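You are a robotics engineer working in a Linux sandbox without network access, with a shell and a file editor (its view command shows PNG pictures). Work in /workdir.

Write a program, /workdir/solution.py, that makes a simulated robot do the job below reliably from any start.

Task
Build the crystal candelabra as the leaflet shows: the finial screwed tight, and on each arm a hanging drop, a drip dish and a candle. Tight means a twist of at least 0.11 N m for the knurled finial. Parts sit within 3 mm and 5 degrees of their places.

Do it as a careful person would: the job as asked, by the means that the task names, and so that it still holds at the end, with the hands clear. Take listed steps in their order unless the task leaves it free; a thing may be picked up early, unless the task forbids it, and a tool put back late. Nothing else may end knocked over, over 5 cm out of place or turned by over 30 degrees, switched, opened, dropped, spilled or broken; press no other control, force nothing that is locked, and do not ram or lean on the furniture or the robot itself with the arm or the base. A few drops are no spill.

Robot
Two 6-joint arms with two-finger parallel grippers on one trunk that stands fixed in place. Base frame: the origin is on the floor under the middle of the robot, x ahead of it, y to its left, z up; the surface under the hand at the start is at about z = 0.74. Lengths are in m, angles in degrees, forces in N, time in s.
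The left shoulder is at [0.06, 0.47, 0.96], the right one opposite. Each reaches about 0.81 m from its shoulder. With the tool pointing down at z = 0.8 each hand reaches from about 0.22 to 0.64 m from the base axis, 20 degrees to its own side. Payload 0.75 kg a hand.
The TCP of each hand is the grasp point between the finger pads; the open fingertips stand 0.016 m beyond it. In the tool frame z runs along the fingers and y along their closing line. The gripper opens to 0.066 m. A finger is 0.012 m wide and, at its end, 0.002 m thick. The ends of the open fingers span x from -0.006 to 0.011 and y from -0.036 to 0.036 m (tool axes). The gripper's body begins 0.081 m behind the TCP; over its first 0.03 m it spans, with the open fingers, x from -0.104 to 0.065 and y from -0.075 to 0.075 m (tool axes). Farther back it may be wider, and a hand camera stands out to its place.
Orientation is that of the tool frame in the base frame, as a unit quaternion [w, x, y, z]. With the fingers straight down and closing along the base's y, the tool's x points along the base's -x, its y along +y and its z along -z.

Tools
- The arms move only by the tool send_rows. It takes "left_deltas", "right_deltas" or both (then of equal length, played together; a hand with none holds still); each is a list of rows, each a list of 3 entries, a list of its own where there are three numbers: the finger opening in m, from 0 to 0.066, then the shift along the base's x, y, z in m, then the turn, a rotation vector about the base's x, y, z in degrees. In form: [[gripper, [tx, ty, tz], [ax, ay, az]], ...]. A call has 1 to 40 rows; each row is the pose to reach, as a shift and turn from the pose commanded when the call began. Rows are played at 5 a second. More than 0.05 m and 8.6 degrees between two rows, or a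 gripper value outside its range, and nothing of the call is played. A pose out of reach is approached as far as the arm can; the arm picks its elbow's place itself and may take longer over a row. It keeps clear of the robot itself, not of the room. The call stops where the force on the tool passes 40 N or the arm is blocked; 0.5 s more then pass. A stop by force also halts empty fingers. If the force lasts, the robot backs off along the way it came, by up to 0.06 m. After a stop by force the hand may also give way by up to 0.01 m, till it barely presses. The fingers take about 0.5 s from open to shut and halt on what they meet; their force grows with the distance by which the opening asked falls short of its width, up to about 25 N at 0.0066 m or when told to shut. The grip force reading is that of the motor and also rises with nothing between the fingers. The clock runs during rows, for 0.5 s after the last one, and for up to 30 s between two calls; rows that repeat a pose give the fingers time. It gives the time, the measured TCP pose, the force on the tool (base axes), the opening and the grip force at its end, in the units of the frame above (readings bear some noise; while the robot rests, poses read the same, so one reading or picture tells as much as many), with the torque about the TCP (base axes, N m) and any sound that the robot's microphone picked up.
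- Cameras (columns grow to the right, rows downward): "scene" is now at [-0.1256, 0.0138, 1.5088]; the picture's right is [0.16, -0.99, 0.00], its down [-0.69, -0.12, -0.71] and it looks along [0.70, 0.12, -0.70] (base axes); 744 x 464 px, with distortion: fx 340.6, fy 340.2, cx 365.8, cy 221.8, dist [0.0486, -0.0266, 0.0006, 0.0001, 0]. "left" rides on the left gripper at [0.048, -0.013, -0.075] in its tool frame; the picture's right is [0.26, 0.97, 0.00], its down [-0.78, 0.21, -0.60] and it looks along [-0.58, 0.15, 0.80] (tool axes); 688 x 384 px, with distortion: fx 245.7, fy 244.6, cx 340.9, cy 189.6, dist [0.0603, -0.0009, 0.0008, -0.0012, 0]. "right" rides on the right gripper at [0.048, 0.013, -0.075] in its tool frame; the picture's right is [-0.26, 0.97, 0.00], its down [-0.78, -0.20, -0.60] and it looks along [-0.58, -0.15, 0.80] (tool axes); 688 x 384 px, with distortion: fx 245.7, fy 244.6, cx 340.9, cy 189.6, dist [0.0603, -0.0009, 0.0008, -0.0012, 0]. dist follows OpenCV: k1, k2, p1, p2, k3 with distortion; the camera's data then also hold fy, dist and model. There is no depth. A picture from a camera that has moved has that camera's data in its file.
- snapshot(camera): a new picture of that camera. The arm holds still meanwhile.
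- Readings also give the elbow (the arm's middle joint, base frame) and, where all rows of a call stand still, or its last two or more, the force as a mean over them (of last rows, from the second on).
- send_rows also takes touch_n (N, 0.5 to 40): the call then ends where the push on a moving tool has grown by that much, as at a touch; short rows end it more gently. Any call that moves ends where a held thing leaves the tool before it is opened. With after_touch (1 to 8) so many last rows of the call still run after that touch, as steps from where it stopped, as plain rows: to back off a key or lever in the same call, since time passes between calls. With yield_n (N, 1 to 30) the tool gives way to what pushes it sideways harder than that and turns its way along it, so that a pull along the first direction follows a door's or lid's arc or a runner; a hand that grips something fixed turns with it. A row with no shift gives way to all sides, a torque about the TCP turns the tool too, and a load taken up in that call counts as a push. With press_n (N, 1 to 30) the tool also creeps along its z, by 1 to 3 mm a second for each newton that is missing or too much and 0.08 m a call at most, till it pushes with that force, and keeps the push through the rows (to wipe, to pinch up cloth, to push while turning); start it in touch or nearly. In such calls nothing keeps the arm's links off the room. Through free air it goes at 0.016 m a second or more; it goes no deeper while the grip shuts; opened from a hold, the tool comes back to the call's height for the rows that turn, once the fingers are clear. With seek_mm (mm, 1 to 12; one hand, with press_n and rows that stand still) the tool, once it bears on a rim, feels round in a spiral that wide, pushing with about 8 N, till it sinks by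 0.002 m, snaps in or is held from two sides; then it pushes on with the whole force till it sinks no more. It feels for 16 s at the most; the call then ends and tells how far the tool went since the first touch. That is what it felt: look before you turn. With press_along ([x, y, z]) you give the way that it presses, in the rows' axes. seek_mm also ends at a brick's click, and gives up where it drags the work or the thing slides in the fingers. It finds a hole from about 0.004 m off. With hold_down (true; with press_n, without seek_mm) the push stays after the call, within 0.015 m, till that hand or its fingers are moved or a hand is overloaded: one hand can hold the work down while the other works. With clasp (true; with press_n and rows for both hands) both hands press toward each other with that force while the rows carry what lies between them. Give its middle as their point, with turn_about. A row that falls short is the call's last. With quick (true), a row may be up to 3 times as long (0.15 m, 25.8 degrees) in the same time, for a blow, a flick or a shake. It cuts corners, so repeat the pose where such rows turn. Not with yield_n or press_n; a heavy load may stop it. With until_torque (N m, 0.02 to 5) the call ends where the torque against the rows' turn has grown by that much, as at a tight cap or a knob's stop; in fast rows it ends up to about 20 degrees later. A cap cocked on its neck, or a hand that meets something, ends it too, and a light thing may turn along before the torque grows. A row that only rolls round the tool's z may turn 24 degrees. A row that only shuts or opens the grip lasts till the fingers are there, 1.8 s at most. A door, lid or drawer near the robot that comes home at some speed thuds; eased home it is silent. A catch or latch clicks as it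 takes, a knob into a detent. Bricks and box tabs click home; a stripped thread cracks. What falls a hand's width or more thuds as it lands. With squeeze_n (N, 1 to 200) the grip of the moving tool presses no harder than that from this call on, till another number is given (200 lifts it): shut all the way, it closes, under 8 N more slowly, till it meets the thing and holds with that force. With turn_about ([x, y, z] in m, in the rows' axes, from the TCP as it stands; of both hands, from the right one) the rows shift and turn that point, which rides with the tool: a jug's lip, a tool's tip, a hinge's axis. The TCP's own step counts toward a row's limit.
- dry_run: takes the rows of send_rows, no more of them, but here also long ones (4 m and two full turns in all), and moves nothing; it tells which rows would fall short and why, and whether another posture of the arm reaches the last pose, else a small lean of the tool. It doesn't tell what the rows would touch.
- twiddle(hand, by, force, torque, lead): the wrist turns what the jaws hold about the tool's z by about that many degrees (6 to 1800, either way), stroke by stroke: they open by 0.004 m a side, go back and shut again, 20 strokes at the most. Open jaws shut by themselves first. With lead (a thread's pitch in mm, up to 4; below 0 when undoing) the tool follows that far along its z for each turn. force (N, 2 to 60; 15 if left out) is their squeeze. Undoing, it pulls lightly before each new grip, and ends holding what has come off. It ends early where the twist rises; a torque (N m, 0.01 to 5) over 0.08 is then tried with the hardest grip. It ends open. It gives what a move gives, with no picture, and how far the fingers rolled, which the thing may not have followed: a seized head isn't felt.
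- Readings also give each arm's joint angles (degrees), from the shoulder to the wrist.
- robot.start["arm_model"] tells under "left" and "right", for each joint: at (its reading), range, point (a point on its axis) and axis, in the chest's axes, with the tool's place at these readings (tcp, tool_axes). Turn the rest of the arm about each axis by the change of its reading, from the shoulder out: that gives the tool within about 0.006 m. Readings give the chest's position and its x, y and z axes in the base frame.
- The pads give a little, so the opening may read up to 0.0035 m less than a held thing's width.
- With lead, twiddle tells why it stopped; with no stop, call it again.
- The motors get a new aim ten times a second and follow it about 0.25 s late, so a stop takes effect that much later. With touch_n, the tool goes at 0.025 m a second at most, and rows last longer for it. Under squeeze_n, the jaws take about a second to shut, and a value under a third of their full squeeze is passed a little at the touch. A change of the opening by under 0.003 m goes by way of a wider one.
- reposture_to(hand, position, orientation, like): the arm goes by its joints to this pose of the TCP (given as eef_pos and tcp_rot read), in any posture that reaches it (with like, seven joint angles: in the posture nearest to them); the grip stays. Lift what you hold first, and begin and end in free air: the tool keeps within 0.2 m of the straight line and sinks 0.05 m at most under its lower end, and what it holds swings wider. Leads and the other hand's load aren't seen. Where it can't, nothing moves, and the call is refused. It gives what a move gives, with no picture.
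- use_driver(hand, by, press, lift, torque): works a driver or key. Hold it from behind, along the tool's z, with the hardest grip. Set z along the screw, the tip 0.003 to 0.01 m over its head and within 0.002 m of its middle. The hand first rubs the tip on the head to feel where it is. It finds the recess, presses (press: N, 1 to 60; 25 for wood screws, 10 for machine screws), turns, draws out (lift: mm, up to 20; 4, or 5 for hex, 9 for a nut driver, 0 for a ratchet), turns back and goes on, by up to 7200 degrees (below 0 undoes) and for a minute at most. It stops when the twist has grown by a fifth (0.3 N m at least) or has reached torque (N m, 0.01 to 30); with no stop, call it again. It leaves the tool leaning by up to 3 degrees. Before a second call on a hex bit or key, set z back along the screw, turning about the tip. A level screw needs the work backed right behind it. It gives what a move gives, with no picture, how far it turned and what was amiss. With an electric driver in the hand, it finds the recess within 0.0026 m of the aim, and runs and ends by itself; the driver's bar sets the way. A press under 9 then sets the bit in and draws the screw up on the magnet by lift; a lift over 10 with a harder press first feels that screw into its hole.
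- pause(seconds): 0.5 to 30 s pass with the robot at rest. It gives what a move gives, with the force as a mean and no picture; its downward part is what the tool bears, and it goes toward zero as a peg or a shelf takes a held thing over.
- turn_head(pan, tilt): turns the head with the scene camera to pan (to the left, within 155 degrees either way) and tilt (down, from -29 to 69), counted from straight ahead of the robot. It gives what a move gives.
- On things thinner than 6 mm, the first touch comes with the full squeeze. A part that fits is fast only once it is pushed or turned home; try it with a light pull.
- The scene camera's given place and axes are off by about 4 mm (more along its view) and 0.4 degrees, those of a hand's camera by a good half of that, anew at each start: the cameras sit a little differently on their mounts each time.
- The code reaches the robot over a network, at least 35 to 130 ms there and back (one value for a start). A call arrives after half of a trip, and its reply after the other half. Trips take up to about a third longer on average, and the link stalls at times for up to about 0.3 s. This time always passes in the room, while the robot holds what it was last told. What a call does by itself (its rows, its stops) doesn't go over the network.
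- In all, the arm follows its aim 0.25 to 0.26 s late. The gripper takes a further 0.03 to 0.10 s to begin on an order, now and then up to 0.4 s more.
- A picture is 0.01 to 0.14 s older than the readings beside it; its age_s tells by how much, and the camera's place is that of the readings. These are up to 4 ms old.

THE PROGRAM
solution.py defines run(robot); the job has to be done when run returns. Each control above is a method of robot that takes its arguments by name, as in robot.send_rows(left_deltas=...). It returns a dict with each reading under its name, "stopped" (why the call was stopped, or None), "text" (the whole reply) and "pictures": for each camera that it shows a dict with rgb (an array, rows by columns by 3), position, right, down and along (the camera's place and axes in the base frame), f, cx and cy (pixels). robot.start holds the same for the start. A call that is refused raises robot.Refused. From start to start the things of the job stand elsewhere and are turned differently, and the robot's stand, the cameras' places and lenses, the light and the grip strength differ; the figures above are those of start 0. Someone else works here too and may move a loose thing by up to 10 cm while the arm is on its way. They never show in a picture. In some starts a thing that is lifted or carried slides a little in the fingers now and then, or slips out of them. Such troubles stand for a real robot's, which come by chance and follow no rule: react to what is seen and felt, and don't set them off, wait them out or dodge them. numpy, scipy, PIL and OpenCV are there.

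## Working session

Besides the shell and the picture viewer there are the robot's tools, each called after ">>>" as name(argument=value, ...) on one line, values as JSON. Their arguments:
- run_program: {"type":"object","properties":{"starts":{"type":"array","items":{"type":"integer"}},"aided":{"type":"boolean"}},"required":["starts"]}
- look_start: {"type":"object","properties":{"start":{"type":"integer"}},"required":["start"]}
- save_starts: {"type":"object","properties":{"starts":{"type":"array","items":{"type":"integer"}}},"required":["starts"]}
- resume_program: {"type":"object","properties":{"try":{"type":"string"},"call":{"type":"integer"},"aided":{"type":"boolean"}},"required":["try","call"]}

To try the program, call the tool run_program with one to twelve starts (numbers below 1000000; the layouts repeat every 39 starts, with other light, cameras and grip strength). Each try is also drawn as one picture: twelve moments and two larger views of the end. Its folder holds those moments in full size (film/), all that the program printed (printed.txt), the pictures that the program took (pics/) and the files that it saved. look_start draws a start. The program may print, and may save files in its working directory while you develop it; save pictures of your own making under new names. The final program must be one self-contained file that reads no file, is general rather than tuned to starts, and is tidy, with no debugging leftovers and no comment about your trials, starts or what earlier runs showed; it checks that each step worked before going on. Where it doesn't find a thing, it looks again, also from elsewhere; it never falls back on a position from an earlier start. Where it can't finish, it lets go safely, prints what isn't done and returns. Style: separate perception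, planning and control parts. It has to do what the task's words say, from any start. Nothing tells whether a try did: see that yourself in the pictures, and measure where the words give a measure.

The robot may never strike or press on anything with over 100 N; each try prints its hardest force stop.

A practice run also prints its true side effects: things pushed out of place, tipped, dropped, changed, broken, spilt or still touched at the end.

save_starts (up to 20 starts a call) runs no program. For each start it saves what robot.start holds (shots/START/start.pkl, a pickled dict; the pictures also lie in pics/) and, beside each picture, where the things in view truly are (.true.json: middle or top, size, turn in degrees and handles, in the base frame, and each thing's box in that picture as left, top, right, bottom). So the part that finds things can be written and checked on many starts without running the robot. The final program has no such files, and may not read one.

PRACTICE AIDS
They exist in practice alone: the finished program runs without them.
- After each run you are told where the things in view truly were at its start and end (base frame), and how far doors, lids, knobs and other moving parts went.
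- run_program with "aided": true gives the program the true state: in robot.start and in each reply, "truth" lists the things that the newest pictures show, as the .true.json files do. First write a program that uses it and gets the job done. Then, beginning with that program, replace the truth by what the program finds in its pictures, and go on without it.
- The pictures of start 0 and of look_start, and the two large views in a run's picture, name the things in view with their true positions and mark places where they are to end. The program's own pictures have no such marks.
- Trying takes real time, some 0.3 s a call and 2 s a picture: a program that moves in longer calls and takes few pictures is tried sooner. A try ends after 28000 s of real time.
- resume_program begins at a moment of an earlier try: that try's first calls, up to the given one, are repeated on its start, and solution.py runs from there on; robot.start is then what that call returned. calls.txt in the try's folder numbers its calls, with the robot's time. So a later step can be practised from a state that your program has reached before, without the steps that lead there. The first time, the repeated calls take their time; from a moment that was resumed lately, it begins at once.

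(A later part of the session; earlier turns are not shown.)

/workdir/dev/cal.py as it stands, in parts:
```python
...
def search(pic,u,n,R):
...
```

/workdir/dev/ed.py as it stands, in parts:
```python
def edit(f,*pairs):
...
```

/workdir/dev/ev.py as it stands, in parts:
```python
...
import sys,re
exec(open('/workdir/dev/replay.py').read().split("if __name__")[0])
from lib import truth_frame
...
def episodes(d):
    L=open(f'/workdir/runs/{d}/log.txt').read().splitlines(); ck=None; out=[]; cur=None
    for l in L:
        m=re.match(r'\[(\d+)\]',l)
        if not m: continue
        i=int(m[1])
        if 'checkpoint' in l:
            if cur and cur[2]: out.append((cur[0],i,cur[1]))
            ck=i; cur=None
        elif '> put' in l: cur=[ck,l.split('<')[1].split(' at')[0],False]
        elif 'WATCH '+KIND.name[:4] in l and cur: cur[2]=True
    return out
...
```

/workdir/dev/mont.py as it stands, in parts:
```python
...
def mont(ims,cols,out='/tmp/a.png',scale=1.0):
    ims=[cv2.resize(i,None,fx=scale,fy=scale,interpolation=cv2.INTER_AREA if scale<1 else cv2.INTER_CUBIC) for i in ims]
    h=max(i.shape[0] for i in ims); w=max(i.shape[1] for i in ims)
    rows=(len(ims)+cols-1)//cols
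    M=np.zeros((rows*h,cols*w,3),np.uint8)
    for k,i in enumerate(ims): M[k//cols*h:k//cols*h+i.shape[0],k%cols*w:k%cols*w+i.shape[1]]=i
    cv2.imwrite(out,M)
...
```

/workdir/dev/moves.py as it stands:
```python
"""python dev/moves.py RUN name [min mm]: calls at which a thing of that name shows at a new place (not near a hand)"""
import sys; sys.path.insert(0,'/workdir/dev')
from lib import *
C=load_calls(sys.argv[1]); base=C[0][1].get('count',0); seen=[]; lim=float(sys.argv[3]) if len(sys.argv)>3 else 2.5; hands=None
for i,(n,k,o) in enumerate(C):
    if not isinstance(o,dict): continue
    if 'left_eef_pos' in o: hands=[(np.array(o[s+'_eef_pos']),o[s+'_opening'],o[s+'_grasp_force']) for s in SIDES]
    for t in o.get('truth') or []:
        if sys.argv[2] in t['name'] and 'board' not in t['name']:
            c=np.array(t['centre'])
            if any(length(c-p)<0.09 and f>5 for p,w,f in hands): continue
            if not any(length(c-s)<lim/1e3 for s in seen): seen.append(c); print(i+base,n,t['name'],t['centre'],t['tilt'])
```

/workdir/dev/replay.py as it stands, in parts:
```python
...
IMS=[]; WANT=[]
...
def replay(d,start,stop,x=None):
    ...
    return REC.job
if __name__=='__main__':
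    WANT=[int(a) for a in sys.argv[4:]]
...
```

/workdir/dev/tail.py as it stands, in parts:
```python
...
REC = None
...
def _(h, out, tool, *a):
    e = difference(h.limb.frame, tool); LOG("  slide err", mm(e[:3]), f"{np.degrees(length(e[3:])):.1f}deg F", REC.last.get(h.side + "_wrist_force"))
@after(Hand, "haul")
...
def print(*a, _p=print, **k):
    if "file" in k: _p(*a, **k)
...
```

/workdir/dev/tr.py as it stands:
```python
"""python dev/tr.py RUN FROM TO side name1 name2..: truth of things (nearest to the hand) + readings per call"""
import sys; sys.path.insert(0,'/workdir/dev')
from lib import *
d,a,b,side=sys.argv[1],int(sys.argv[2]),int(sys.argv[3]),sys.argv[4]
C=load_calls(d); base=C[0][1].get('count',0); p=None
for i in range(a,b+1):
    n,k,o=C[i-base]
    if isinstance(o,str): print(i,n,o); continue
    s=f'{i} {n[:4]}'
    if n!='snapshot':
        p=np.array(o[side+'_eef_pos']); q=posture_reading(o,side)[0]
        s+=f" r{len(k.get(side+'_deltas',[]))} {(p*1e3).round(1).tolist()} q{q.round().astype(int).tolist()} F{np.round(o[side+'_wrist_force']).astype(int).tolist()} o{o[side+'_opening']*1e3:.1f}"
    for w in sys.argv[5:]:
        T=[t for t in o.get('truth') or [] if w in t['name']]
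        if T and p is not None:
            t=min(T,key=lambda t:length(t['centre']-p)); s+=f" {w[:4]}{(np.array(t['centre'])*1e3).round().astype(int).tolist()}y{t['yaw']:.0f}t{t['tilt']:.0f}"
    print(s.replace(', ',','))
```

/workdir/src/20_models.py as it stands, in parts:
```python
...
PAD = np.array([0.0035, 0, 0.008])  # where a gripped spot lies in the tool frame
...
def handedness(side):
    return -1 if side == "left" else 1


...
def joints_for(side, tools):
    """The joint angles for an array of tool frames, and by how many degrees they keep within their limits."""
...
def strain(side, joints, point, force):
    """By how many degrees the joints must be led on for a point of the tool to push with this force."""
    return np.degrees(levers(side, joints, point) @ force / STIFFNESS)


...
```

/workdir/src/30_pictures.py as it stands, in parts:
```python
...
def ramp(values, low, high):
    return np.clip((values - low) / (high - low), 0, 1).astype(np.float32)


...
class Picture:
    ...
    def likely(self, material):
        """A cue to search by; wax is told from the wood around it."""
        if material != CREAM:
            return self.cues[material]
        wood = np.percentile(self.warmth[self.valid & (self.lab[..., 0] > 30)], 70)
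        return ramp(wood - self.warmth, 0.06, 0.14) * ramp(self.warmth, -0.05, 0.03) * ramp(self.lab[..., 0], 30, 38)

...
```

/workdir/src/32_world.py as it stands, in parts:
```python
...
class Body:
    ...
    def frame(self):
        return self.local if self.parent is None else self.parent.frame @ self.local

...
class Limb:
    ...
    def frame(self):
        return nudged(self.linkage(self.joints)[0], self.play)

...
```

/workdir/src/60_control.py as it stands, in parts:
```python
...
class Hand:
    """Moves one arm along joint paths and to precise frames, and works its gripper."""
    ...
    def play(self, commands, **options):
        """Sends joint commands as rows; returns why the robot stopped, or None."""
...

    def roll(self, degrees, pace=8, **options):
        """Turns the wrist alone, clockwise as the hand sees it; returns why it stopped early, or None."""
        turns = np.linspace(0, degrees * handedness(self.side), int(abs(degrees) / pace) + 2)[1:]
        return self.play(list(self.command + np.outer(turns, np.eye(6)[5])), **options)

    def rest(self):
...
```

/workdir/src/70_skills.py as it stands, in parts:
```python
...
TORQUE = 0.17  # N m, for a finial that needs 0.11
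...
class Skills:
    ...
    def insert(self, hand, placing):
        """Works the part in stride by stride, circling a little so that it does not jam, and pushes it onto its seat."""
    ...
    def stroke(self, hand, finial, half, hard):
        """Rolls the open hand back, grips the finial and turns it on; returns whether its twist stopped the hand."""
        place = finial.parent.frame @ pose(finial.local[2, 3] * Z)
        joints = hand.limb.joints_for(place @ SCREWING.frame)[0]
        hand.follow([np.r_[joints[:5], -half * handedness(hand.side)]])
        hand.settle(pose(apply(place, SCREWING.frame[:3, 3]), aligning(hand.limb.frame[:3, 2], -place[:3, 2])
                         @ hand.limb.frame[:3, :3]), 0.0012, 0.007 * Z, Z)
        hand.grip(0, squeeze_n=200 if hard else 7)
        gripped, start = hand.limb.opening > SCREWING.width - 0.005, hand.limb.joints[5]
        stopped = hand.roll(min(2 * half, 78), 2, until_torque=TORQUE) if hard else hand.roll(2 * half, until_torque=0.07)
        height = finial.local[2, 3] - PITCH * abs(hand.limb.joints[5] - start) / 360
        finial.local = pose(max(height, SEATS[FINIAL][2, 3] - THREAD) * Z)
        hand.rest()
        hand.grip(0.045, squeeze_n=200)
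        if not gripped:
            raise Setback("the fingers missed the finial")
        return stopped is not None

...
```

View /tmp/a.png

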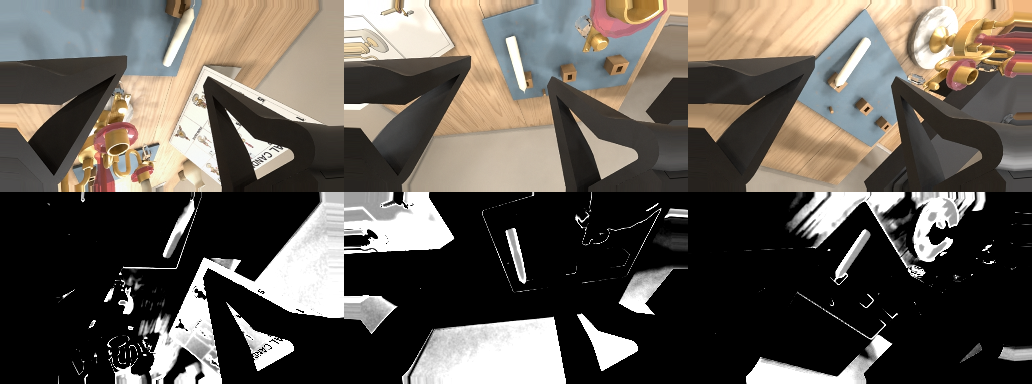

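```bash
cd /workdir && python - <<'EOF'
import sys; sys.path.insert(0,'dev')
from ed import edit
edit('src/30_pictures.py',('ramp(self.warmth, -0.05, 0.03)','ramp(self.warmth, -0.08, -0.01)'))
edit('src/60_control.py',
('''    def roll(self, degrees, pace=8, **options):
        """Turns the wrist alone, clockwise as the hand sees it; returns why it stopped early, or None."""
        turns = np.linspace(0, degrees * handedness(self.side), int(abs(degrees) / pace) + 2)[1:]
        return self.play(list(self.command + np.outer(turns, np.eye(6)[5])), **options)
''','''    def roll(self, degrees, pace, push, **options):
        """Turns the wrist clockwise as the hand sees it, while it pushes along its axis; returns why it stopped early, or None."""
        turns = np.linspace(0, degrees * handedness(self.side), int(abs(degrees) / pace) + 2)[1:]
        start = self.command + strain(self.side, self.limb.joints, PAD, push * self.limb.frame[:3, 2])
        return self.play(list(start + np.outer(turns, np.eye(6)[5])), **options)
'''))
edit('src/70_skills.py',
('hand.roll(min(2 * half, 78), 2, until_torque=TORQUE) if hard else hand.roll(2 * half, until_torque=0.07)',
 'hand.roll(min(2 * half, 78), 2, 0, until_torque=TORQUE) if hard else hand.roll(2 * half, 8, 2.5, until_torque=0.07)'))
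EOF
cat > dev/lg.py <<'EOF'
"""python dev/lg.py RUN A B [word]: compact log; look lines only keep the items that hold the word"""
import sys,re
d,a,b=sys.argv[1],int(sys.argv[2]),int(sys.argv[3]); w=sys.argv[4] if len(sys.argv)>4 else None
for l in open(f'/workdir/runs/{d}/log.txt'):
    m=re.match(r'\[(\d+)\]',l)
    if not m or not a<=int(m[1])<=b or 'checkpoint' in l or '> inspect' in l: continue
    if '  look' in l:
        t=l.split(); k=[x for x in t[3:] if w and w in x]
        if k: print(t[0],t[2][0].upper(),*k)
    elif 'slide err' in l:
        e=[abs(float(x)) for x in re.search(r'\[([^\[]*?)\] [\d.]+deg',l)[1].split(',')]
        if max(e)>2.5: print(l.rstrip().replace(', ',','))
    else: print(re.sub(r' cpu\d+','',l.rstrip()).replace(', ',',').replace('   ',' ')[:170])
EOF
python dev/lg.py 024_start79 500 700 dish; python dev/moves.py 024_start79 dish
```

```text
[500] WATCH drop15  offset [-0.9,-1.0,7.7] depth 16.3 tilt [0.0,0.2,0.0]
[500] > hang left drop15
[501] press err [0.3,-0.6,-1.0] 0.1deg F [-10.2,1.5,5.0]
[503] WATCH drop15  offset [-1.1,-0.4,-1.0] depth 16.5 tilt [-0.2,-0.0,0.0]
[503] > leave left drop15
[505] grip 35.5 -> 35.3 0.0
[508] seated? drop15 [-0.9,-0.5,-0.8] lean 0.3 misses 0 True
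[508] > examine dish21
[511] R dish21:74(2.2,6)
[513] R dish21:87(2.7,4)
[515] R dish22:82(7.4,2) dish21:75(1.1,5)
[515] reconsider dish21 0.6915708268295098 ['w2.09 m0.69 tilt1','w2.09 m0.69 tilt1','w2.06 m0.69 tilt1','w0.92 m0.55 tilt179','w0.90 m0.54 tilt179','w0.90 m0.54 tilt179']
[515] > examine dish22
[517] R dish23:67(3.3,0) dish22:75
[519] R dish22:79
[521] R dish21:92(2.3,1) dish23:67(1.6,0) dish22:85
[521] reconsider dish22 0.6886900155894073 ['w2.07 m0.69 tilt1','w2.03 m0.68 tilt0','w2.00 m0.68 tilt0','w1.95 m0.67 tilt2','w1.86 m0.66 tilt4','w0.93 m0.55 tilt180']
[521] > examine dish23
[523] R !dish22:74/c100/s1/n35 dish23:82
[525] R dish22:86(2.2,1) dish23:85(1.4,3)
[527] R dish22:66(3.2,1) dish23:68(1.1,2)
[527] reconsider dish23 0.7200141870665167 ['w2.29 m0.72 tilt1','w2.28 m0.72 tilt1','w2.27 m0.72 tilt1','w2.25 m0.72 tilt1','w0.97 m0.55 tilt179','w0.97 m0.55 tilt179']
[527] > take ['dish21','dish22','dish23'] 
[528] > close_in right dish22 <right c2.4 w54 h0.0 lean30 tool28 at[0.42,-0.439,0.76]>
[529] R dish23:62(3.9,1) dish22:64(2.5,2)
[531] R dish23:53(4.2,2) dish22:54(1.9,0)
[535] grip 0.0 -> 53.3 32.9
[537] R dish23:52(3.8,1) dish22:52(1.6,1)
[537] > put right <right c0.6 w54 h0.0 lean30 tool31 at[0.487,0.05,0.909]>
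[539] witness 79 dist 0.28 way 86 own 66
[542] R dish22:48(0.7,4)
[542] L dish22:97(2.1,4)
[542] WATCH dish22  offset [-2.3,1.5,40.3] depth -14.4 tilt [2.7,3.4,0.0]
[542] SETBACK the right arm cannot reach along the line
[543]   slide err [0.9,1.0,8.1] 0.7deg F [-13.8,-16.6,-5.8]
[543] > pass_on right <left c3.1 w54 h0.0 lean90 tool28 at[0.357,0.002,0.937]> 
[547] R !dish22:41/c99/s0/n212 !dish22:41/c99/s0/n213
[547] found dish22 [0.369,-0.0,0.935] tilt106 s0.57 c0.87 g1.00 n178
[547] reconsider dish22 0.42582132703071435 ['w0.12 m0.43 tilt106','w0.12 m0.43 tilt106','w0.02 m0.40 tilt108']
[548] > close_in left dish22 <left c3.1 w54 h0.0 lean90 tool21 at[0.367,0.002,0.943]>
[549] L !dish22:42/c38/s16/n99 !dish22:29/c46/s5/n119
[550]   slide err [-0.1,-1.4,24.2] 2.6deg F [0.3,-3.1,14.7]
[551]   slide err [-0.1,-1.8,22.8] 2.6deg F [-1.2,0.2,15.3]
[552]   slide err [-0.8,-1.2,22.5] 2.4deg F [-2.8,3.7,11.2]
[553] L !dish22:49/c29/s19/n86 !dish22:48/c29/s4/n91
[553] SETBACK the dish does not lie as expected
[555] grip 66.0 -> 65.3 0.1
[556] > put right <right c1.8 w54 h0.0 lean96 tool97 at[0.48,0.046,0.909]>
[559] witness 114 dist 0.28 way 74 own 107
[562] R dish22:59(2.1,1)
[562] L !dish22:51/c34/s5/n121
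[562] WATCH dish22  offset [-1.3,1.3,39.2] depth -13.3 tilt [-1.0,-0.9,0.0]
[563]   slide err [0.8,1.2,4.7] 0.6deg F [0.6,1.2,-1.6]
[565] R dish22:64(0.2,0)
[565] L !dish22:47/c33/s11/n126
[565] WATCH dish22  offset [-1.8,1.3,34.8] depth -8.9 tilt [0.2,0.5,0.0]
[566]   slide err [0.5,0.6,4.8] 0.6deg F [0.9,0.8,0.1]
[568] press err [0.6,0.8,8.1] 0.7deg F [0.1,1.2,5.6]
[570] R dish22:64(0.1,0)
[570] L !dish22:45/c33/s13/n128
[570] WATCH dish22  offset [-1.7,1.2,34.5] depth -8.6 tilt [0.2,0.4,0.0]
[571]   slide err [0.5,1.3,4.8] 0.8deg F [0.9,1.4,0.4]
[573] R dish22:65(0.1,0)
[573] L !dish22:44/c33/s13/n133
[573] WATCH dish22  offset [-1.7,1.0,34.8] depth -8.9 tilt [0.4,0.5,0.0]
[574]   slide err [0.5,1.1,4.8] 0.7deg F [6.1,10.1,-1.4]
[576] press err [0.8,2.1,9.1] 0.4deg F [1.4,3.1,-0.5]
[578] R dish22:66(0.1,0)
[578] L !dish22:44/c33/s13/n131
[578] WATCH dish22  offset [-2.2,2.2,34.8] depth -8.9 tilt [-0.6,0.1,0.0]
[579]   slide err [0.4,0.1,6.8] 0.6deg F [-5.7,-8.3,2.5]
[581] R dish22:66(0.1,0)
[581] L !dish22:45/c31/s15/n134
[581] WATCH dish22  offset [-0.0,0.5,36.4] depth -10.5 tilt [0.2,0.6,0.0]
[583] press err [1.4,0.8,10.6] 0.4deg F [8.1,13.7,-3.0]
[585] R dish22:64(0.1,0)
[585] L !dish22:51/c39/s8/n119
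[585] WATCH dish22  offset [0.9,-0.3,35.5] depth -9.6 tilt [-0.1,0.4,0.0]
[586]   slide err [0.7,0.5,6.2] 0.8deg F [3.5,5.9,-0.8]
[588] R dish22:64(0.0,0)
[588] L !dish22:71/c38/s11/n66
[588] WATCH dish22  offset [-1.1,1.0,36.0] depth -10.1 tilt [0.3,0.7,0.0]
[590] press err [1.8,0.6,10.5] 0.7deg F [8.8,14.7,-2.5]
[592] R dish22:64(0.1,0)
[592] L !dish22:30/c31/s11/n132
[592] WATCH dish22  offset [0.4,0.4,34.9] depth -9.0 tilt [0.2,0.6,0.0]
[593]   slide err [1.1,0.2,5.3] 0.7deg F [0.6,0.2,-0.2]
[595] R dish22:66(0.0,0)
[595] L !dish22:39/c32/s12/n136
[595] WATCH dish22  offset [-0.7,1.3,35.5] depth -9.6 tilt [0.4,0.5,0.0]
[597] press err [2.1,0.6,11.1] 0.7deg F [9.1,11.6,0.0]
[599] R dish22:65(0.0,0)
[599] L !dish22:70/c42/s11/n109
[599] WATCH dish22  offset [0.1,0.4,35.1] depth -9.2 tilt [0.1,0.5,0.0]
[599] SETBACK the dish does not find its opening
[600] > pass_on right <left c1.2 w54 h0.0 lean0 tool33 at[0.361,0.104,0.941]> 
[603] R dish22:58(1.8,6)
[604] > close_in left dish22 <left c1.2 w54 h0.0 lean0 tool36 at[0.363,0.105,0.943]>
[605] L !dish22:18/c30/s2/n255 !dish22:18/c37/s7/n257
[607] L !dish22:21/c35/s12/n240 !dish22:23/c42/s4/n238
[611] grip 0.0 -> 6.2 33.0
[611] SETBACK the fingers missed the dish
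[613] grip 66.0 -> 65.8 0.0
[614] > pass_on right <left c1.0 w54 h0.0 lean0 tool34 at[0.361,0.104,0.941]> 
[617] R dish22:51(2.0,3)
[618] > close_in left dish22 <left c1.0 w54 h0.0 lean0 tool33 at[0.36,0.103,0.941]>
[619] L !dish22:23/c33/s4/n256 !dish22:26/c39/s4/n247
[621] L !dish22:25/c41/s27/n220 !dish22:23/c42/s4/n222
[623] grip 0.0 -> 6.2 32.9
[623] SETBACK the fingers missed the dish
[625] grip 66.0 -> 65.9 0.1
[626] > pass_on right <left c1.0 w54 h0.0 lean15 tool41 at[0.36,0.004,1.031]> 
[629] R dish22:56(2.4,3)
[630] > close_in left dish22 <left c1.0 w54 h0.0 lean15 tool41 at[0.358,0.004,1.032]>
[631] L !dish22:20/c22/s2/n224 !dish22:20/c44/s9/n236
[633] L !dish22:21/c37/s23/n208 !dish22:24/c46/s3/n204
[636] grip 0.0 -> 6.8 33.2
[636] SETBACK the fingers missed the dish
[638] grip 66.0 -> 66.0 0.1
[639] > pass_on right <left c1.0 w54 h0.0 lean15 tool41 at[0.36,0.004,1.031]> 
[642] R dish22:56(1.4,2)
[643] > close_in left dish22 <left c1.0 w54 h0.0 lean15 tool41 at[0.359,0.005,1.031]>
[644] L !dish22:17/c22/s1/n224 !dish22:22/c37/s10/n260
[646] L !dish22:23/c37/s20/n199 !dish22:19/c41/s3/n208
[648] grip 0.0 -> 6.5 33.1
[648] SETBACK the fingers missed the dish
[650] grip 66.0 -> 65.9 0.1
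[651]   slide err [0.5,1.7,3.4] 0.5deg F [-1.5,1.1,-1.6]
[651] > pass_on right <left c1.0 w54 h0.0 lean15 tool41 at[0.36,0.004,1.031]> 
[654] R dish22:55(0.9,1)
[655] > close_in left dish22 <left c1.0 w54 h0.0 lean15 tool41 at[0.36,0.004,1.031]>
[656] L !dish22:18/c21/s2/n226 !dish22:26/c44/s9/n239
[658] L !dish22:22/c38/s18/n200 !dish22:21/c43/s3/n207
[660] grip 0.0 -> 6.4 33.5
[660] SETBACK the fingers missed the dish
[662] grip 66.0 -> 66.2 0.1
[663] > set_down right <rest c9.2 at[0.318,-0.001,0.776]>
[668] R dish22:52(1.1,1)
[671] grip 66.0 -> 66.2 0.1
[673] R !dish22:33/c53/s18/n161 dish22:82(17.0,14)
[673] > examine dish22
[676] L dish22:56(5.9,4)
[678] L dish22:53(4.7,11)
[680] L dish22:66(4.8,12)
[680] reconsider dish22 0.7032274819375058 ['w2.17 m0.70 tilt0','w2.09 m0.69 tilt0','w2.08 m0.69 tilt0','w0.98 m0.55 tilt180','w0.97 m0.55 tilt179']
[680] > take ['dish21','dish22','dish23'] 
[682] > close_in left dish22 <left c2.0 w54 h0.0 lean0 tool11 at[0.303,0.01,0.76]>
[683] L dish22:75(2.2,2)
[685] L dish22:59(1.3,1)
[688] grip 0.0 -> 52.9 32.9
[690] L dish22:79(2.0,11)
[690] > put left <left c0.2 w54 h0.0 lean11 tool13 at[0.402,0.215,0.907]>
[691] witness 173 dist 0.22 way 78 own 112
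[695] L dish22:78(0.6,0)
[695] R dish22:84(12.8,4)
[695] WATCH dish22  offset [0.4,1.3,41.5] depth -15.6 tilt [1.3,1.6,0.0]
[698] L dish22:74(0.5,2)
[698] R dish22:84(1.1,2)
[698] WATCH dish22  offset [-0.7,1.3,31.1] depth -5.2 tilt [-0.6,-0.4,0.0]
[699] press err [-0.0,-0.3,-1.1] 0.5deg F [10.1,-7.8,-1.2]
0 start pink drip dish [0.614, -0.349, 0.747] 0
0 start pink drip dish [0.421, -0.437, 0.747] 0
0 start pink drip dish [0.306, -0.392, 0.747] 0
671 send_rows pink drip dish [0.302, 0.012, 0.747] 0
720 send_rows pink drip dish [0.401, 0.218, 0.896] 2
758 send_rows pink drip dish [0.488, 0.053, 0.896] 3
803 send_rows pink drip dish [0.587, 0.211, 0.896] 2
```

```bash
cd /workdir && export OMP_NUM_THREADS=1 OPENBLAS_NUM_THREADS=1; cat > /tmp/c3.py <<'EOF'
import sys
exec(open('/workdir/dev/replay.py').read().split("if __name__")[0])
say=lambda *a:sys.stdout.write(' '.join(map(str,a))+'\n')
LOG=lambda *a:None
f=Hand.postures
def p(h,tools):
    path,room=h.limb.joints_for(np.array(tools))
    if room.min()<-3.5 or np.abs(np.diff(np.r_[[h.limb.joints],path],axis=0)).max()>30: say(REC.count,'now',h.limb.joints,'path',path[0],path[-1],'room',room)
    return f(h,tools)
Hand.postures=p
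WANT=[537,542,547]
replay('024_start79',527,548); mont(IMS,2,scale=0.55); WANT=[]
replay('024_start79',851,856); 
import re
ck=[int(m) for m in re.findall(r'\[(\d+)\] checkpoint',open('/workdir/runs/024_start93/log.txt').read()) if int(m)<351][-1]
replay('024_start93',ck,352)
EOF
python /tmp/c3.py; grep -n "STRETCHED\|JOINT_LOW\|def joint_room" src/20_models.py; sed -n '/def rate/,/def cheapest/p' src/50_planning.py
```

```text
542 now [51.6 54.5 29.3 -4.6 66.8  8.8] path [51.5 63.8 11.7 -4.3 79.4  8.1] [51.5 63.8 11.7 -4.3 79.4  8.1] room [-5.7]
855 now [ 70.9  60.6  31.8 -64.6  31.6  66.1] path [ 72.2  65.3  23.8 -64.8  37.8  65.8] [ 73.3  72.1  11.7 -63.3  44.9  62.6] room [ 0.7 -6.1]
351 now [ 49.   50.8  39.8  12.5  64.  152.1] path [ 51.   64.2  11.1   6.2  83.6 160.2] [ 51.   61.4  18.    5.9  79.5 159.7] room [-5.9 -5.9 -5.9 -5.9  0.4  1.6  1.3 -0.8 -5.9 -5.9 -5.9 -5.9 -1.2  1.8  2.7  2.5  1.2 -2.4 -2.7  0.7]
262:JOINT_LOW = np.array([-120, -100, 17, -170, 22, -170])
265:STRETCHED = 17  # the elbow reads about 11 degrees when the arm is straight
323:def joint_room(joints):
324:    return np.minimum(joints - JOINT_LOW, JOINT_HIGH - joints).min(-1)
    def rate(self, limb, grasps, stages, solids):
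        """The cost of each grasp at each of its tool frames; these are the first of the stages that the hand must pass."""
        tools = stages[0]
        joints, room = limb.joints_for(np.array(stages))
        swing = np.abs(joints - joints[0]).max((0, -1))
        room = np.where(swing < 45, room.min(0), -1)
        gaps = np.full(room.shape, -1.0)
        openings = np.array([grasp.opening for grasp in grasps])[:, None]
        for opening in np.unique(openings):
            chosen = np.argwhere((room > 1) & (openings == opening))
            gaps[tuple(chosen.T)] = 1
            for stage in joints:
                if len(chosen):
                    which = tuple(chosen.T)
                    gaps[which] = np.minimum(gaps[which], self.arm_gaps(limb, stage[which], opening, solids))
                    chosen = chosen[gaps[which] > 0.001]
        costs = (np.array([grasp.cost for grasp in grasps])[:, None] + 3 * shortfall(gaps, 0.012) ** 2
                 + 2 * shortfall(room, 14) ** 2 + swing / 40 + 0.4 * (1 + tools[..., 2, 2]) + 0.6 * np.maximum(tools[..., 2, 0], 0))
        return np.where(gaps > 0.001, costs, np.inf)

    @staticmethod
    def cheapest(limb, grasps, costs, tools, seat=None):
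```

View /tmp/a.png

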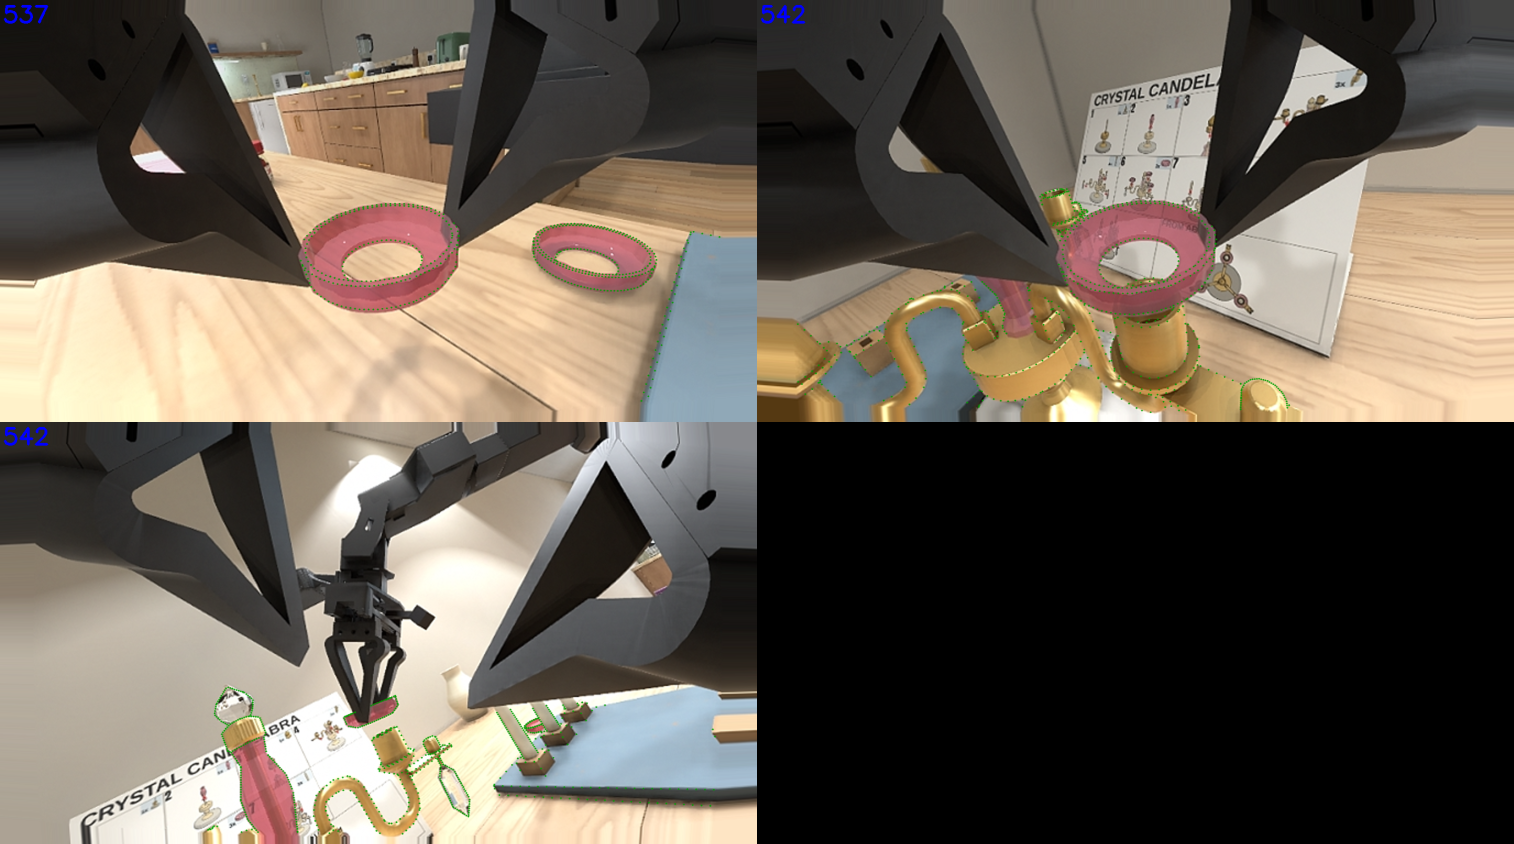

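```bash
cd /workdir && export OMP_NUM_THREADS=1 OPENBLAS_NUM_THREADS=1; python dev/lg.py 024_start81 560 640 drop | cut -c1-140 | head -70; python dev/moves.py 024_start81 drop
```

```text
[560] > close_in right drop15 <right c4.8 w15 h0.0 lean60 tool74 at[0.356,-0.136,0.905]>
[561] R drop15:85g71(5.1,2)
[563] R drop15:91g87(3.8,2)
[567] grip 0.0 -> 13.4 33.0
[569] grip 35.1 -> 35.0 0.1
[572] R drop15:87g82(3.4,4)
[572] L drop15:93g86(1.7,4)
[574] > set_down right <rest c15.8 at[0.44,0.06,0.819]>
[578] R drop15:76g84(1.3,1)
[579]   slide err [-2.8,0.9,0.5] 0.4deg F [-5.7,-5.0,-1.1]
[581] grip 31.4 -> 31.4 0.1
[583] R !drop15:23g0/c47/s1/n83 !drop15:23g53/c60/s11/n82
[583] > examine drop15
[586] L !drop15:0g13/c0/s1/n51 !drop15:0g12/c0/s0/n50
[588] L drop14:90g93 !drop15:38g78/c38/s18/n50 !drop15:51g82/c59/s4/n51
[590] L !drop15:27g16/c37/s11/n62 !drop15:22g16/c39/s2/n64
[590] reconsider drop15 0 []
[590] SETBACK the drop is not where it seemed to be
[590] > hunt 
[592] S drop13:73(1.8,0) drop14:69
[594] L !drop14:42g38/c82/s1/n40
[599] L drop14:52g87(1.7,1)
[599] found drop25 [0.741,0.146,0.747] tilt88 s0.88 c1.00 g0.78 n24
[599] > examine drop25
[601] L !drop25:45g15/c65/s6/n51 !drop25:69g30/c81/s3/n48
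[603] L !drop25:69g22/c81/s16/n48 !drop25:68g25/c78/s3/n50
[605] L !drop25:71g34/c83/s4/n48 !drop25:70g28/c85/s1/n47
[605] reconsider drop25 0 []
[605] SETBACK the drop is not where it seemed to be
[605] > hunt 
[607] S drop13:73(1.8,0) drop14:69
[613] found drop26 [0.415,0.07,0.749] tilt91 s0.86 c0.88 g0.52 n43
[613] > examine drop26
[615] L drop13:100 drop26:90g74(2.1,4)
[617] L drop26:91g74
[619] L !drop14:33g70/c85/s5/n46 drop26:99g80(1.6,3)
[619] reconsider drop26 0.8229264764276448 ['w2.11 m0.82 tilt90','w2.10 m0.82 tilt90','w0.15 m0.43 tilt86','w0.14 m0.43 tilt87']
[619] > take ['drop26'] 
[620] > close_in left drop26 <left c10.3 w15 h0.0 lean90 tool4 at[0.415,0.099,0.758]>
[621] L drop26:100g63(1.4,2)
[623] L drop26:100g54
[626] grip 0.0 -> 13.5 32.8
[628] L drop26:86g81(1.5,1)
[628] > pass_on left <right c6.3 w18 h0.0 lean90 tool114 at[0.377,-0.003,1.008]> 
[630] L drop26:83g89(2.6,5)
[631] > close_in right drop26 <right c6.3 w18 h0.0 lean90 tool107 at[0.378,-0.006,1.009]>
[632] R drop14:91g65(1.8,0) drop26:86g82(5.2,9)
[634] R drop14:85(1.8,1) drop26:78g83(1.0,4)
[638] grip 0.0 -> 16.5 33.4
[640] grip 31.5 -> 31.6 0.1
0 start crystal drop [0.319, -0.092, 0.794] 1
0 start crystal drop [0.315, -0.172, 0.794] 1
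0 start crystal drop [0.309, -0.251, 0.794] 1
490 send_rows crystal drop [0.48, 0.34, 0.847] 2
526 send_rows crystal drop [0.308, 0.144, 0.847] 2
581 send_rows crystal drop [0.415, 0.066, 0.749] 90
591 send_rows crystal drop [0.48, 0.344, 0.847] 2
678 send_rows crystal drop [0.566, 0.095, 0.847] 2
852 send_rows crystal drop [0.308, 0.141, 0.845] 3
887 send_rows crystal drop [0.564, 0.093, 0.847] 3
```

```bash
cd /workdir && export OMP_NUM_THREADS=1 OPENBLAS_NUM_THREADS=1; python dev/lg.py 024_start81 530 560 drop15 | cut -c1-140; python dev/lg.py 024_start81 945 1040 drop | cut -c1-150 | grep -v "seated? [acf]\|seated? dish"; sed -n '/def resting_places/,/def stand_holds/p' src/50_planning.py | head -60
```

```text
[531] > close_in right drop15 <right c4.8 w15 h0.0 lean60 tool58 at[0.308,-0.243,0.834]>
[532] R drop15:88g74(5.0,2)
[533]   slide err [-1.9,0.1,-2.8] 0.7deg F [3.4,7.2,-3.5]
[534]   slide err [-2.1,-0.1,-3.0] 0.2deg F [-0.3,-1.0,-2.3]
[536] R drop15:91g85(4.4,2)
[540] grip 0.0 -> 13.4 33.1
[542] R drop15:91g92(5.6,8)
[542] > pass_on right <left c8.5 w18 h0.0 lean150 tool103 at[0.36,0.124,1.024]> 
[544] R drop15:70g75(1.7,3)
[546] > close_in left drop15 <left c8.5 w18 h0.0 lean150 tool103 at[0.354,0.123,1.021]>
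[547] L drop15:81g91(4.4,5)
[549] L drop15:78g86(0.9,0)
[551] grip 0.0 -> 17.1 33.0
[553] grip 31.4 -> 31.3 0.1
[554]   slide err [-3.5,-0.6,0.7] 0.3deg F [-6.9,-5.4,-4.3]
[556] L drop15:79g88(2.4,1)
[556] R drop15:90g57(1.2,4)
[557] > pass_on left <right c4.8 w15 h0.0 lean60 tool76 at[0.358,-0.134,0.906]> 
[559] L drop15:81g92(3.0,2)
[560] > close_in right drop15 <right c4.8 w15 h0.0 lean60 tool74 at[0.356,-0.136,0.905]>
[945] grip 35.5 -> 35.3 0.2
[948] L drop14:78g72 !drop13:25/c100/s0/n28
[948] R drop14:91g74 drop26:96g51(1.4,0)
[953] L drop26:94g87
[956] L drop26:95g94(1.7,1)
[958] L drop13:90g94(3.5,2)
[960] L drop13:74g91(5.9,1)
[962] L drop14:94g95(1.2,1)
[964] L drop14:87g89(2.3,1)
[964] seated? drop26 [1.6,0.2,-1.5] lean 0.5 misses 0 True
[964] seated? drop13 [3.7,1.6,-0.7] lean 1.7 misses 0 False
[964] seated? drop14 [2.0,1.6,-1.4] lean 0.1 misses 0 True
[964] > confirm drop13
[966] L drop13:88g96(1.6,0)
[968] L drop13:81g97(3.2,1)
[970] L drop13:89g88(3.3,1)
[973] L drop13:82g94
[973] seated? drop13 [3.1,0.7,-1.4] lean 0.8 misses 0 False
[973] > mend drop13 
[975] > close_in left drop13 <left c0.9 w15 h0.0 lean45 tool47 at[0.48,0.355,0.89]>
[976] L drop13:87g85
[978] L drop13:82g90(1.2,3)
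[980] grip 0.0 -> 19.0 32.4
[980] SETBACK the fingers missed the drop
[982] grip 32.8 -> 33.3 0.1
[983] > confirm drop13
[985] L drop13:87g96(1.4,1)
[987] L drop13:86g97(1.4,2)
[989] L drop13:96g95
[992] L drop13:84g93(1.1,2)
[992] seated? drop13 [2.8,0.3,-1.4] lean 1.0 misses 0 False
[992] > mend drop13 
[994] > close_in left drop13 <left c1.0 w15 h0.0 lean75 tool78 at[0.481,0.358,0.886]>
[995] L drop14:90g100(1.9,1) drop13:68g99(1.9,1)
[997] L drop26:92g97 drop14:100g100 drop13:72g98(1.3,1)
[1001] grip 0.0 -> 19.4 33.0
[1001] SETBACK the fingers missed the drop
[1003] grip 32.8 -> 33.3 0.1
[1004] > confirm drop13
[1006] L drop13:85g99(2.1,1)
[1008] L drop13:77g96(1.3,1)
[1011] L drop13:84g90
[1014] L drop13:96g85(4.3,0)
[1014] seated? drop13 [2.8,0.4,-1.3] lean 0.8 misses 0 False
[1014] > mend drop13 
[1015] > close_in left drop13 <left c1.4 w18 h0.0 lean60 tool63 at[0.48,0.353,0.838]>
[1016] L drop14:100g98(1.3,0) drop13:72g96(1.2,1)
[1018] L drop13:84g93
[1022] grip 0.0 -> 16.6 33.2
[1022] witness 7 dist 0.35 way 125 own 115
[1025] L drop13:95g89(1.1,1)
[1025] R drop13:81g78(1.1,0)
[1025] WATCH drop13  offset [3.1,-1.3,-0.8] depth 12.3 tilt [-1.2,0.8,0.0]
[1025] > insert left drop13
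[1026] press err [-0.8,-0.8,-1.2] 0.3deg F [12.0,1.8,-7.9]
[1028] L drop13:93g89(0.8,0)
[1028] R drop13:97g84(1.6,1)
[1028] WATCH drop13  offset [-0.9,0.5,5.1] depth 16.3 tilt [0.1,-0.0,0.0]
[1028] > hang left drop13
[1029] press err [-0.7,0.4,-1.1] 0.1deg F [-8.8,0.0,3.3]
[1031] L drop13:89g87(0.6,1)
[1031] R drop13:87g78(1.5,0)
[1031] WATCH drop13  offset [-0.7,0.8,-1.2] depth 16.1 tilt [0.1,0.1,0.0]
[1031] > leave left drop13
[1033] grip 34.6 -> 34.2 0.1
[1036] L drop13:69g96(2.0,1)
[1036] R drop13:96g79(2.8,1)
[1036] seated? drop13 [-0.9,0.3,-0.4] lean 1.2 misses 0 True
[1040] END ok
    def resting_places(self, limb, body, seats=()):
        """Ways to set the held body down where it is in nobody's way and is easy to take up again, the cheapest first.
        Where the hand cannot bring it to lie steadily, it is let go aslant, with its lowest point on the table."""
        aslant = (turns_about(2, np.arange(0, 360, 30))[:, None, None] @ turns_about(1, 180 - np.arange(0, 61, 20))[:, None]
                  @ turns_about(2, np.arange(0, 360, 90))).reshape(-1, 3, 3) @ body.local[:3, :3]
        heights = aslant[:, 2] @ body.kind.mesh.middle - (body.kind.mesh.vertices @ aslant[:, 2].T).min(0)
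        return (self.rests(limb, body, seats, *body.kind.steady_turns)
                or self.rests(limb, body, seats, aslant, 5 + 150 * heights))

    def rests(self, limb, body, seats, turns, doubts):
        kind, (spots, crowding) = body.kind, self.free_spots(body)
        if not len(spots):
            return []
        feet = turns @ kind.mesh.middle * [1, 1, 0] + np.outer((kind.mesh.vertices @ turns[:, 2].T).min(0) - 0.001, Z)
        frames = pose(spots[:, None] - feet, turns)
        tools, solids = frames @ inverse(body.local), self.solids(limb)
        grasps = [Grasp(None, limb.opening, cost) for cost in crowding]
        stages = [tools, backed(tools, 0.025), backed(tools, 0.05), shifted(tools, LIFT * Z)]
        costs = (self.rate(limb, grasps, stages, solids) + doubts).ravel()
        choices, worth = [], seats and self.worth(kind, seats, solids)
        later = self.later_solids(kind) + [(other.kind, other.frame) for other in self.loose(*PARTS)]
        for index in np.argsort(costs)[:min(np.isfinite(costs).sum(), 3000)]:
            frame, tool = frames.reshape(-1, 4, 4)[index], tools.reshape(-1, 4, 4)[index]
            points = apply(frame, kind.shell)
            if (all(length((tool - choice.tool)[:3, 3]) > 0.07 for choice in choices) and np.ptp(self.world.floor(points)) == 0
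                    and self.world.on_the_table(points).all() and self.off_track(points).min() > FOOT + 0.015
                    and self.gaps(points[None] + 0.012 * Z, 0, solids)[0] > 0.008):
                again = min(min_cost(self.picks([Body(kind, frame)], later, worth)), 20)
                choices.append(Choice(costs[index] + again, limb, None, tool))
                if len(choices) == 8:
                    break
        return sorted(choices, key=lambda choice: choice.cost)

    def handover(self, giver, body, worth):
        """The cheapest way to pass the held body on: the taker's choice and the giver's tool frame, or None."""
        taker, kind, held = self.other(giver), body.kind, inverse(body.local)
        mine = working_hand(giver.opening)
        mine = np.concatenate([np.c_[apply(backed(held, back), mine[:, :3]), mine[:, 3]] for back in (0, 0.03)])
        options, worth = [], np.minimum(worth, 2 * RELAY_COST + kind.costs)
        for index in np.argsort(worth):
            grasp = kind.grasps[index]
            tools, yours = kind.spins @ grasp.frame, working_hand(grasp.width)
            gaps = np.min([sphere_gaps(apply(backed(tools, back), yours[:, :3]), yours[:, 3], mine[:, :3], mine[:, 3])
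                           for back in (0, 0.03)], axis=0)
            costs = worth[index] + 3 * shortfall(gaps, 0.014) ** 2 + 0.5 * (1 + tools[:, :3, 2] @ held[:3, 2])
            options += [(costs[k], index, tools[k]) for k in np.argsort(costs)[:3] if gaps[k] > HAND_GAP]
            if len(options) > 80:
                break
        best = None
        for cost, index, tool in sorted(options, key=lambda option: option[0]):
            if best is not None and cost + 0.5 > best[0].cost:
                break
            extra, frame = self.meeting(giver, body, tool, kind.grasps[index])
            if np.isfinite(extra) and (best is None or cost + extra < best[0].cost):
                best = Choice(cost + extra, taker, kind.grasps[index], frame @ tool), frame @ held
        return best

    def meeting(self, giver, body, tool, grasp):
        """Where a part is best held out for the other hand, whose tool is given in the part's frame."""
        taker, held = self.other(giver), inverse(body.local)
```

```bash
cd /workdir && export OMP_NUM_THREADS=1 OPENBLAS_NUM_THREADS=1; python dev/tr.py 024_start81 584 593 left | grep -v snap | cut -c1-150;  python dev/moves.py 024_start81 arm 1.5 | tail -6; python dev/moves.py 024_start81 stand 1; sed -n '/^class Seat/,/^def short_of/p' src/50_planning.py | head -90; sed -n '/def mendings/,/def roll_range/p' src/50_planning.py | head -30
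```

```text
584 send r0 [260.7,479.9,1101.0] q[-1,-36,114,-2,92,9] F[0,0,1] o35.0
585 send r26 [418.3,51.0,873.8] q[52,38,69,-7,64,31] F[5,-6,0] o66.2
587 send r30 [431.5,27.2,882.2] q[54,59,28,-11,96,156] F[2,-1,1] o66.2
589 send r14 [376.8,19.6,854.9] q[69,45,69,-45,70,148] F[2,-6,-1] o66.2
591 send r27 [260.8,481.1,1099.7] q[-2,-36,115,-1,91,8] F[0,-1,-3] o66.2
593 send r22 [380.2,67.3,956.9] q[54,17,91,-9,48,151] F[-6,7,-4] o66.2
223 send_rows scroll arm [0.363, 0.163, 0.876] 2
262 send_rows scroll arm [0.469, 0.284, 0.876] 2
380 send_rows scroll arm [0.465, 0.021, 0.756] 80
456 send_rows scroll arm [0.52, 0.132, 0.876] 2
852 send_rows scroll arm [0.364, 0.161, 0.875] 3
852 send_rows scroll arm [0.521, 0.133, 0.875] 2
0 start candelabra stand [0.451, 0.193, 0.857] 0
591 send_rows candelabra stand [0.451, 0.194, 0.857] 0
class Seat:
    """A place for a part on the stand or on an arm."""
    kind: Kind
    base: Body
    local: np.ndarray
    part: Body = None  # what was put there
    done: bool = False  # whether it has been seen to sit right
    mendings: int = 0
    penalty: float = 0.0

    @property
    def frame(self):
        return self.base.frame @ self.local

    @property
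    def rest(self):
        """Where the part lies on the base once it is let go."""
        return self.local @ DROOP if self.kind is ARM else self.local

    @property
    def misfit(self):
        """How far the part's leading end is from its place, and by how many degrees the part leans."""
        error = inverse(self.rest) @ self.part.local
        return apply(error, TIPS[self.kind]) - TIPS[self.kind], angle_between(error[:3, 2], Z)

    @property
    def filled(self):
        offset, lean = self.misfit
        return length(offset) < 0.004 and offset @ way_in(self.kind) > -0.0022 and lean < 5

    @property
    def empty(self):
        offset, lean = self.misfit
        return length(offset) > length(WAYS_IN[self.kind][0]) + 0.006 or lean > 35


class Placing:
    """A held part on its way into a seat, as both are now believed to be."""

    def __init__(self, body, seat, tool):
        self.body, self.seat = body, seat
        self.witness = None  # the free hand, once it watches from the side
        turn = (inverse(seat.frame) @ tool @ body.local)[:3, :3]
        self.spin = pose(turn=aligning(turn[:, 2], Z) @ turn if body.kind.round else np.eye(3))

    def tool(self, offset):
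        """The tool frame that puts the part at this offset from its seat."""
        return self.seat.frame @ pose(offset) @ self.spin @ inverse(self.body.local)

    @property
    def tip(self):
        """The part's leading end in the tool frame."""
        return apply(self.body.local, TIPS[self.body.kind])

    @property
    def way(self):
        return self.seat.frame[:3, :3] @ way_in(self.body.kind)

    @property
    def offset(self):
        tip = TIPS[self.body.kind]
        return apply(inverse(self.seat.frame) @ self.body.frame, tip) - tip

    @property
    def beyond(self):
        return self.seat.frame[:3, :3] @ (self.offset - WAYS_IN[self.body.kind][0])

    @property
    def depth(self):
        """How far the leading end has gone into its opening."""
        return self.beyond @ self.way

    @property
    def aside(self):
        """How far it is off its way in; a drop's stem may pass the fork at any height."""
        return (self.beyond - self.depth * self.way) * (1, 1, 0.4 if self.body.kind is DROP else 1)

    @property
    def entered(self):
        leeway = 0.002 if self.body.kind is FINIAL else 0.003 + np.clip(self.depth - 0.003, 0, 0.005)
        return length(self.aside) < leeway and self.depth > 0.002


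class Room:
    """Free space: off the table, the leaflet and the robot's mounts, and not far outside the area between robot and work."""
    CORNER, STEP, SHAPE = np.array([-0.3, -1.0]), 0.01, (130, 200)

    def __init__(self):
        self.area, self.inside, self.floor = np.zeros(self.SHAPE, np.uint8), None, TABLE
        self.leaflet = pose(10 * X)
    def mendings(self, seat):
        """Ways to grip the part on a seat so as to work it in again, as (choice, part), the cheapest first."""
        kind, solids = seat.kind, [(body.kind, body.frame) for body in self.world.bodies if body is not seat.part]
        choices = [choice for limb in self.world.limbs.values()
                   for choice in self.placings(limb, kind, kind.grasps, [replace(seat, local=seat.part.local)], solids)]
        for choice in choices:
            choice.cost += self.grudge(choice, seat.part)
        return [(choice, seat.part) for choice in sorted(choices, key=lambda choice: choice.cost) if np.isfinite(choice.cost)]

    def outlook(self, frame, kinds):
        """How hard the hardest seats for these kinds of parts would be to reach with the stand at this frame."""
        stand = Body(STAND, frame)
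        solids = [(body.kind, body.frame) for body in self.loose(ARM_BOARD, CANDLE_BOARD, CANDLE)]
        solids += [(STAND, frame), (COLUMN, frame @ SEATS[COLUMN])]
        if self.gaps(apply(frame @ np.array(SOCKETS), ARM.shell), 0, solids[:-2]).min() < 0.02:
            return np.inf

        def cost(kind, local):
            grasps = [SCREWING] if kind is FINIAL else kind.grasps
            return min(choice.cost for limb in self.world.limbs.values()
                       for choice in self.placings(limb, kind, grasps, [Seat(kind, stand, local)], solids))
        total = 3 * cost(FINIAL, SEATS[FINIAL]) if FINIAL in kinds else 0
        solids += [(ARM, frame @ socket) for socket in SOCKETS]
        return total + sum(cost(kind, socket @ SEATS[kind]) for kind in {DISH} | {DROP} & set(kinds) for socket in SOCKETS)

    def in_the_way(self, stand, goal):
        """The loose parts that the stand would meet on its way to the goal."""
        track = np.linspace(stand.frame[:2, 3], goal[:2, 3], 12)[1:]
        return [body for body in self.loose(*PARTS) if length((goal - stand.frame)[:2, 3]) > 0
                and np.linalg.norm(apply(body.frame, body.kind.shell)[:, None, :2] - track, axis=-1).min() < FOOT + 0.006]
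```

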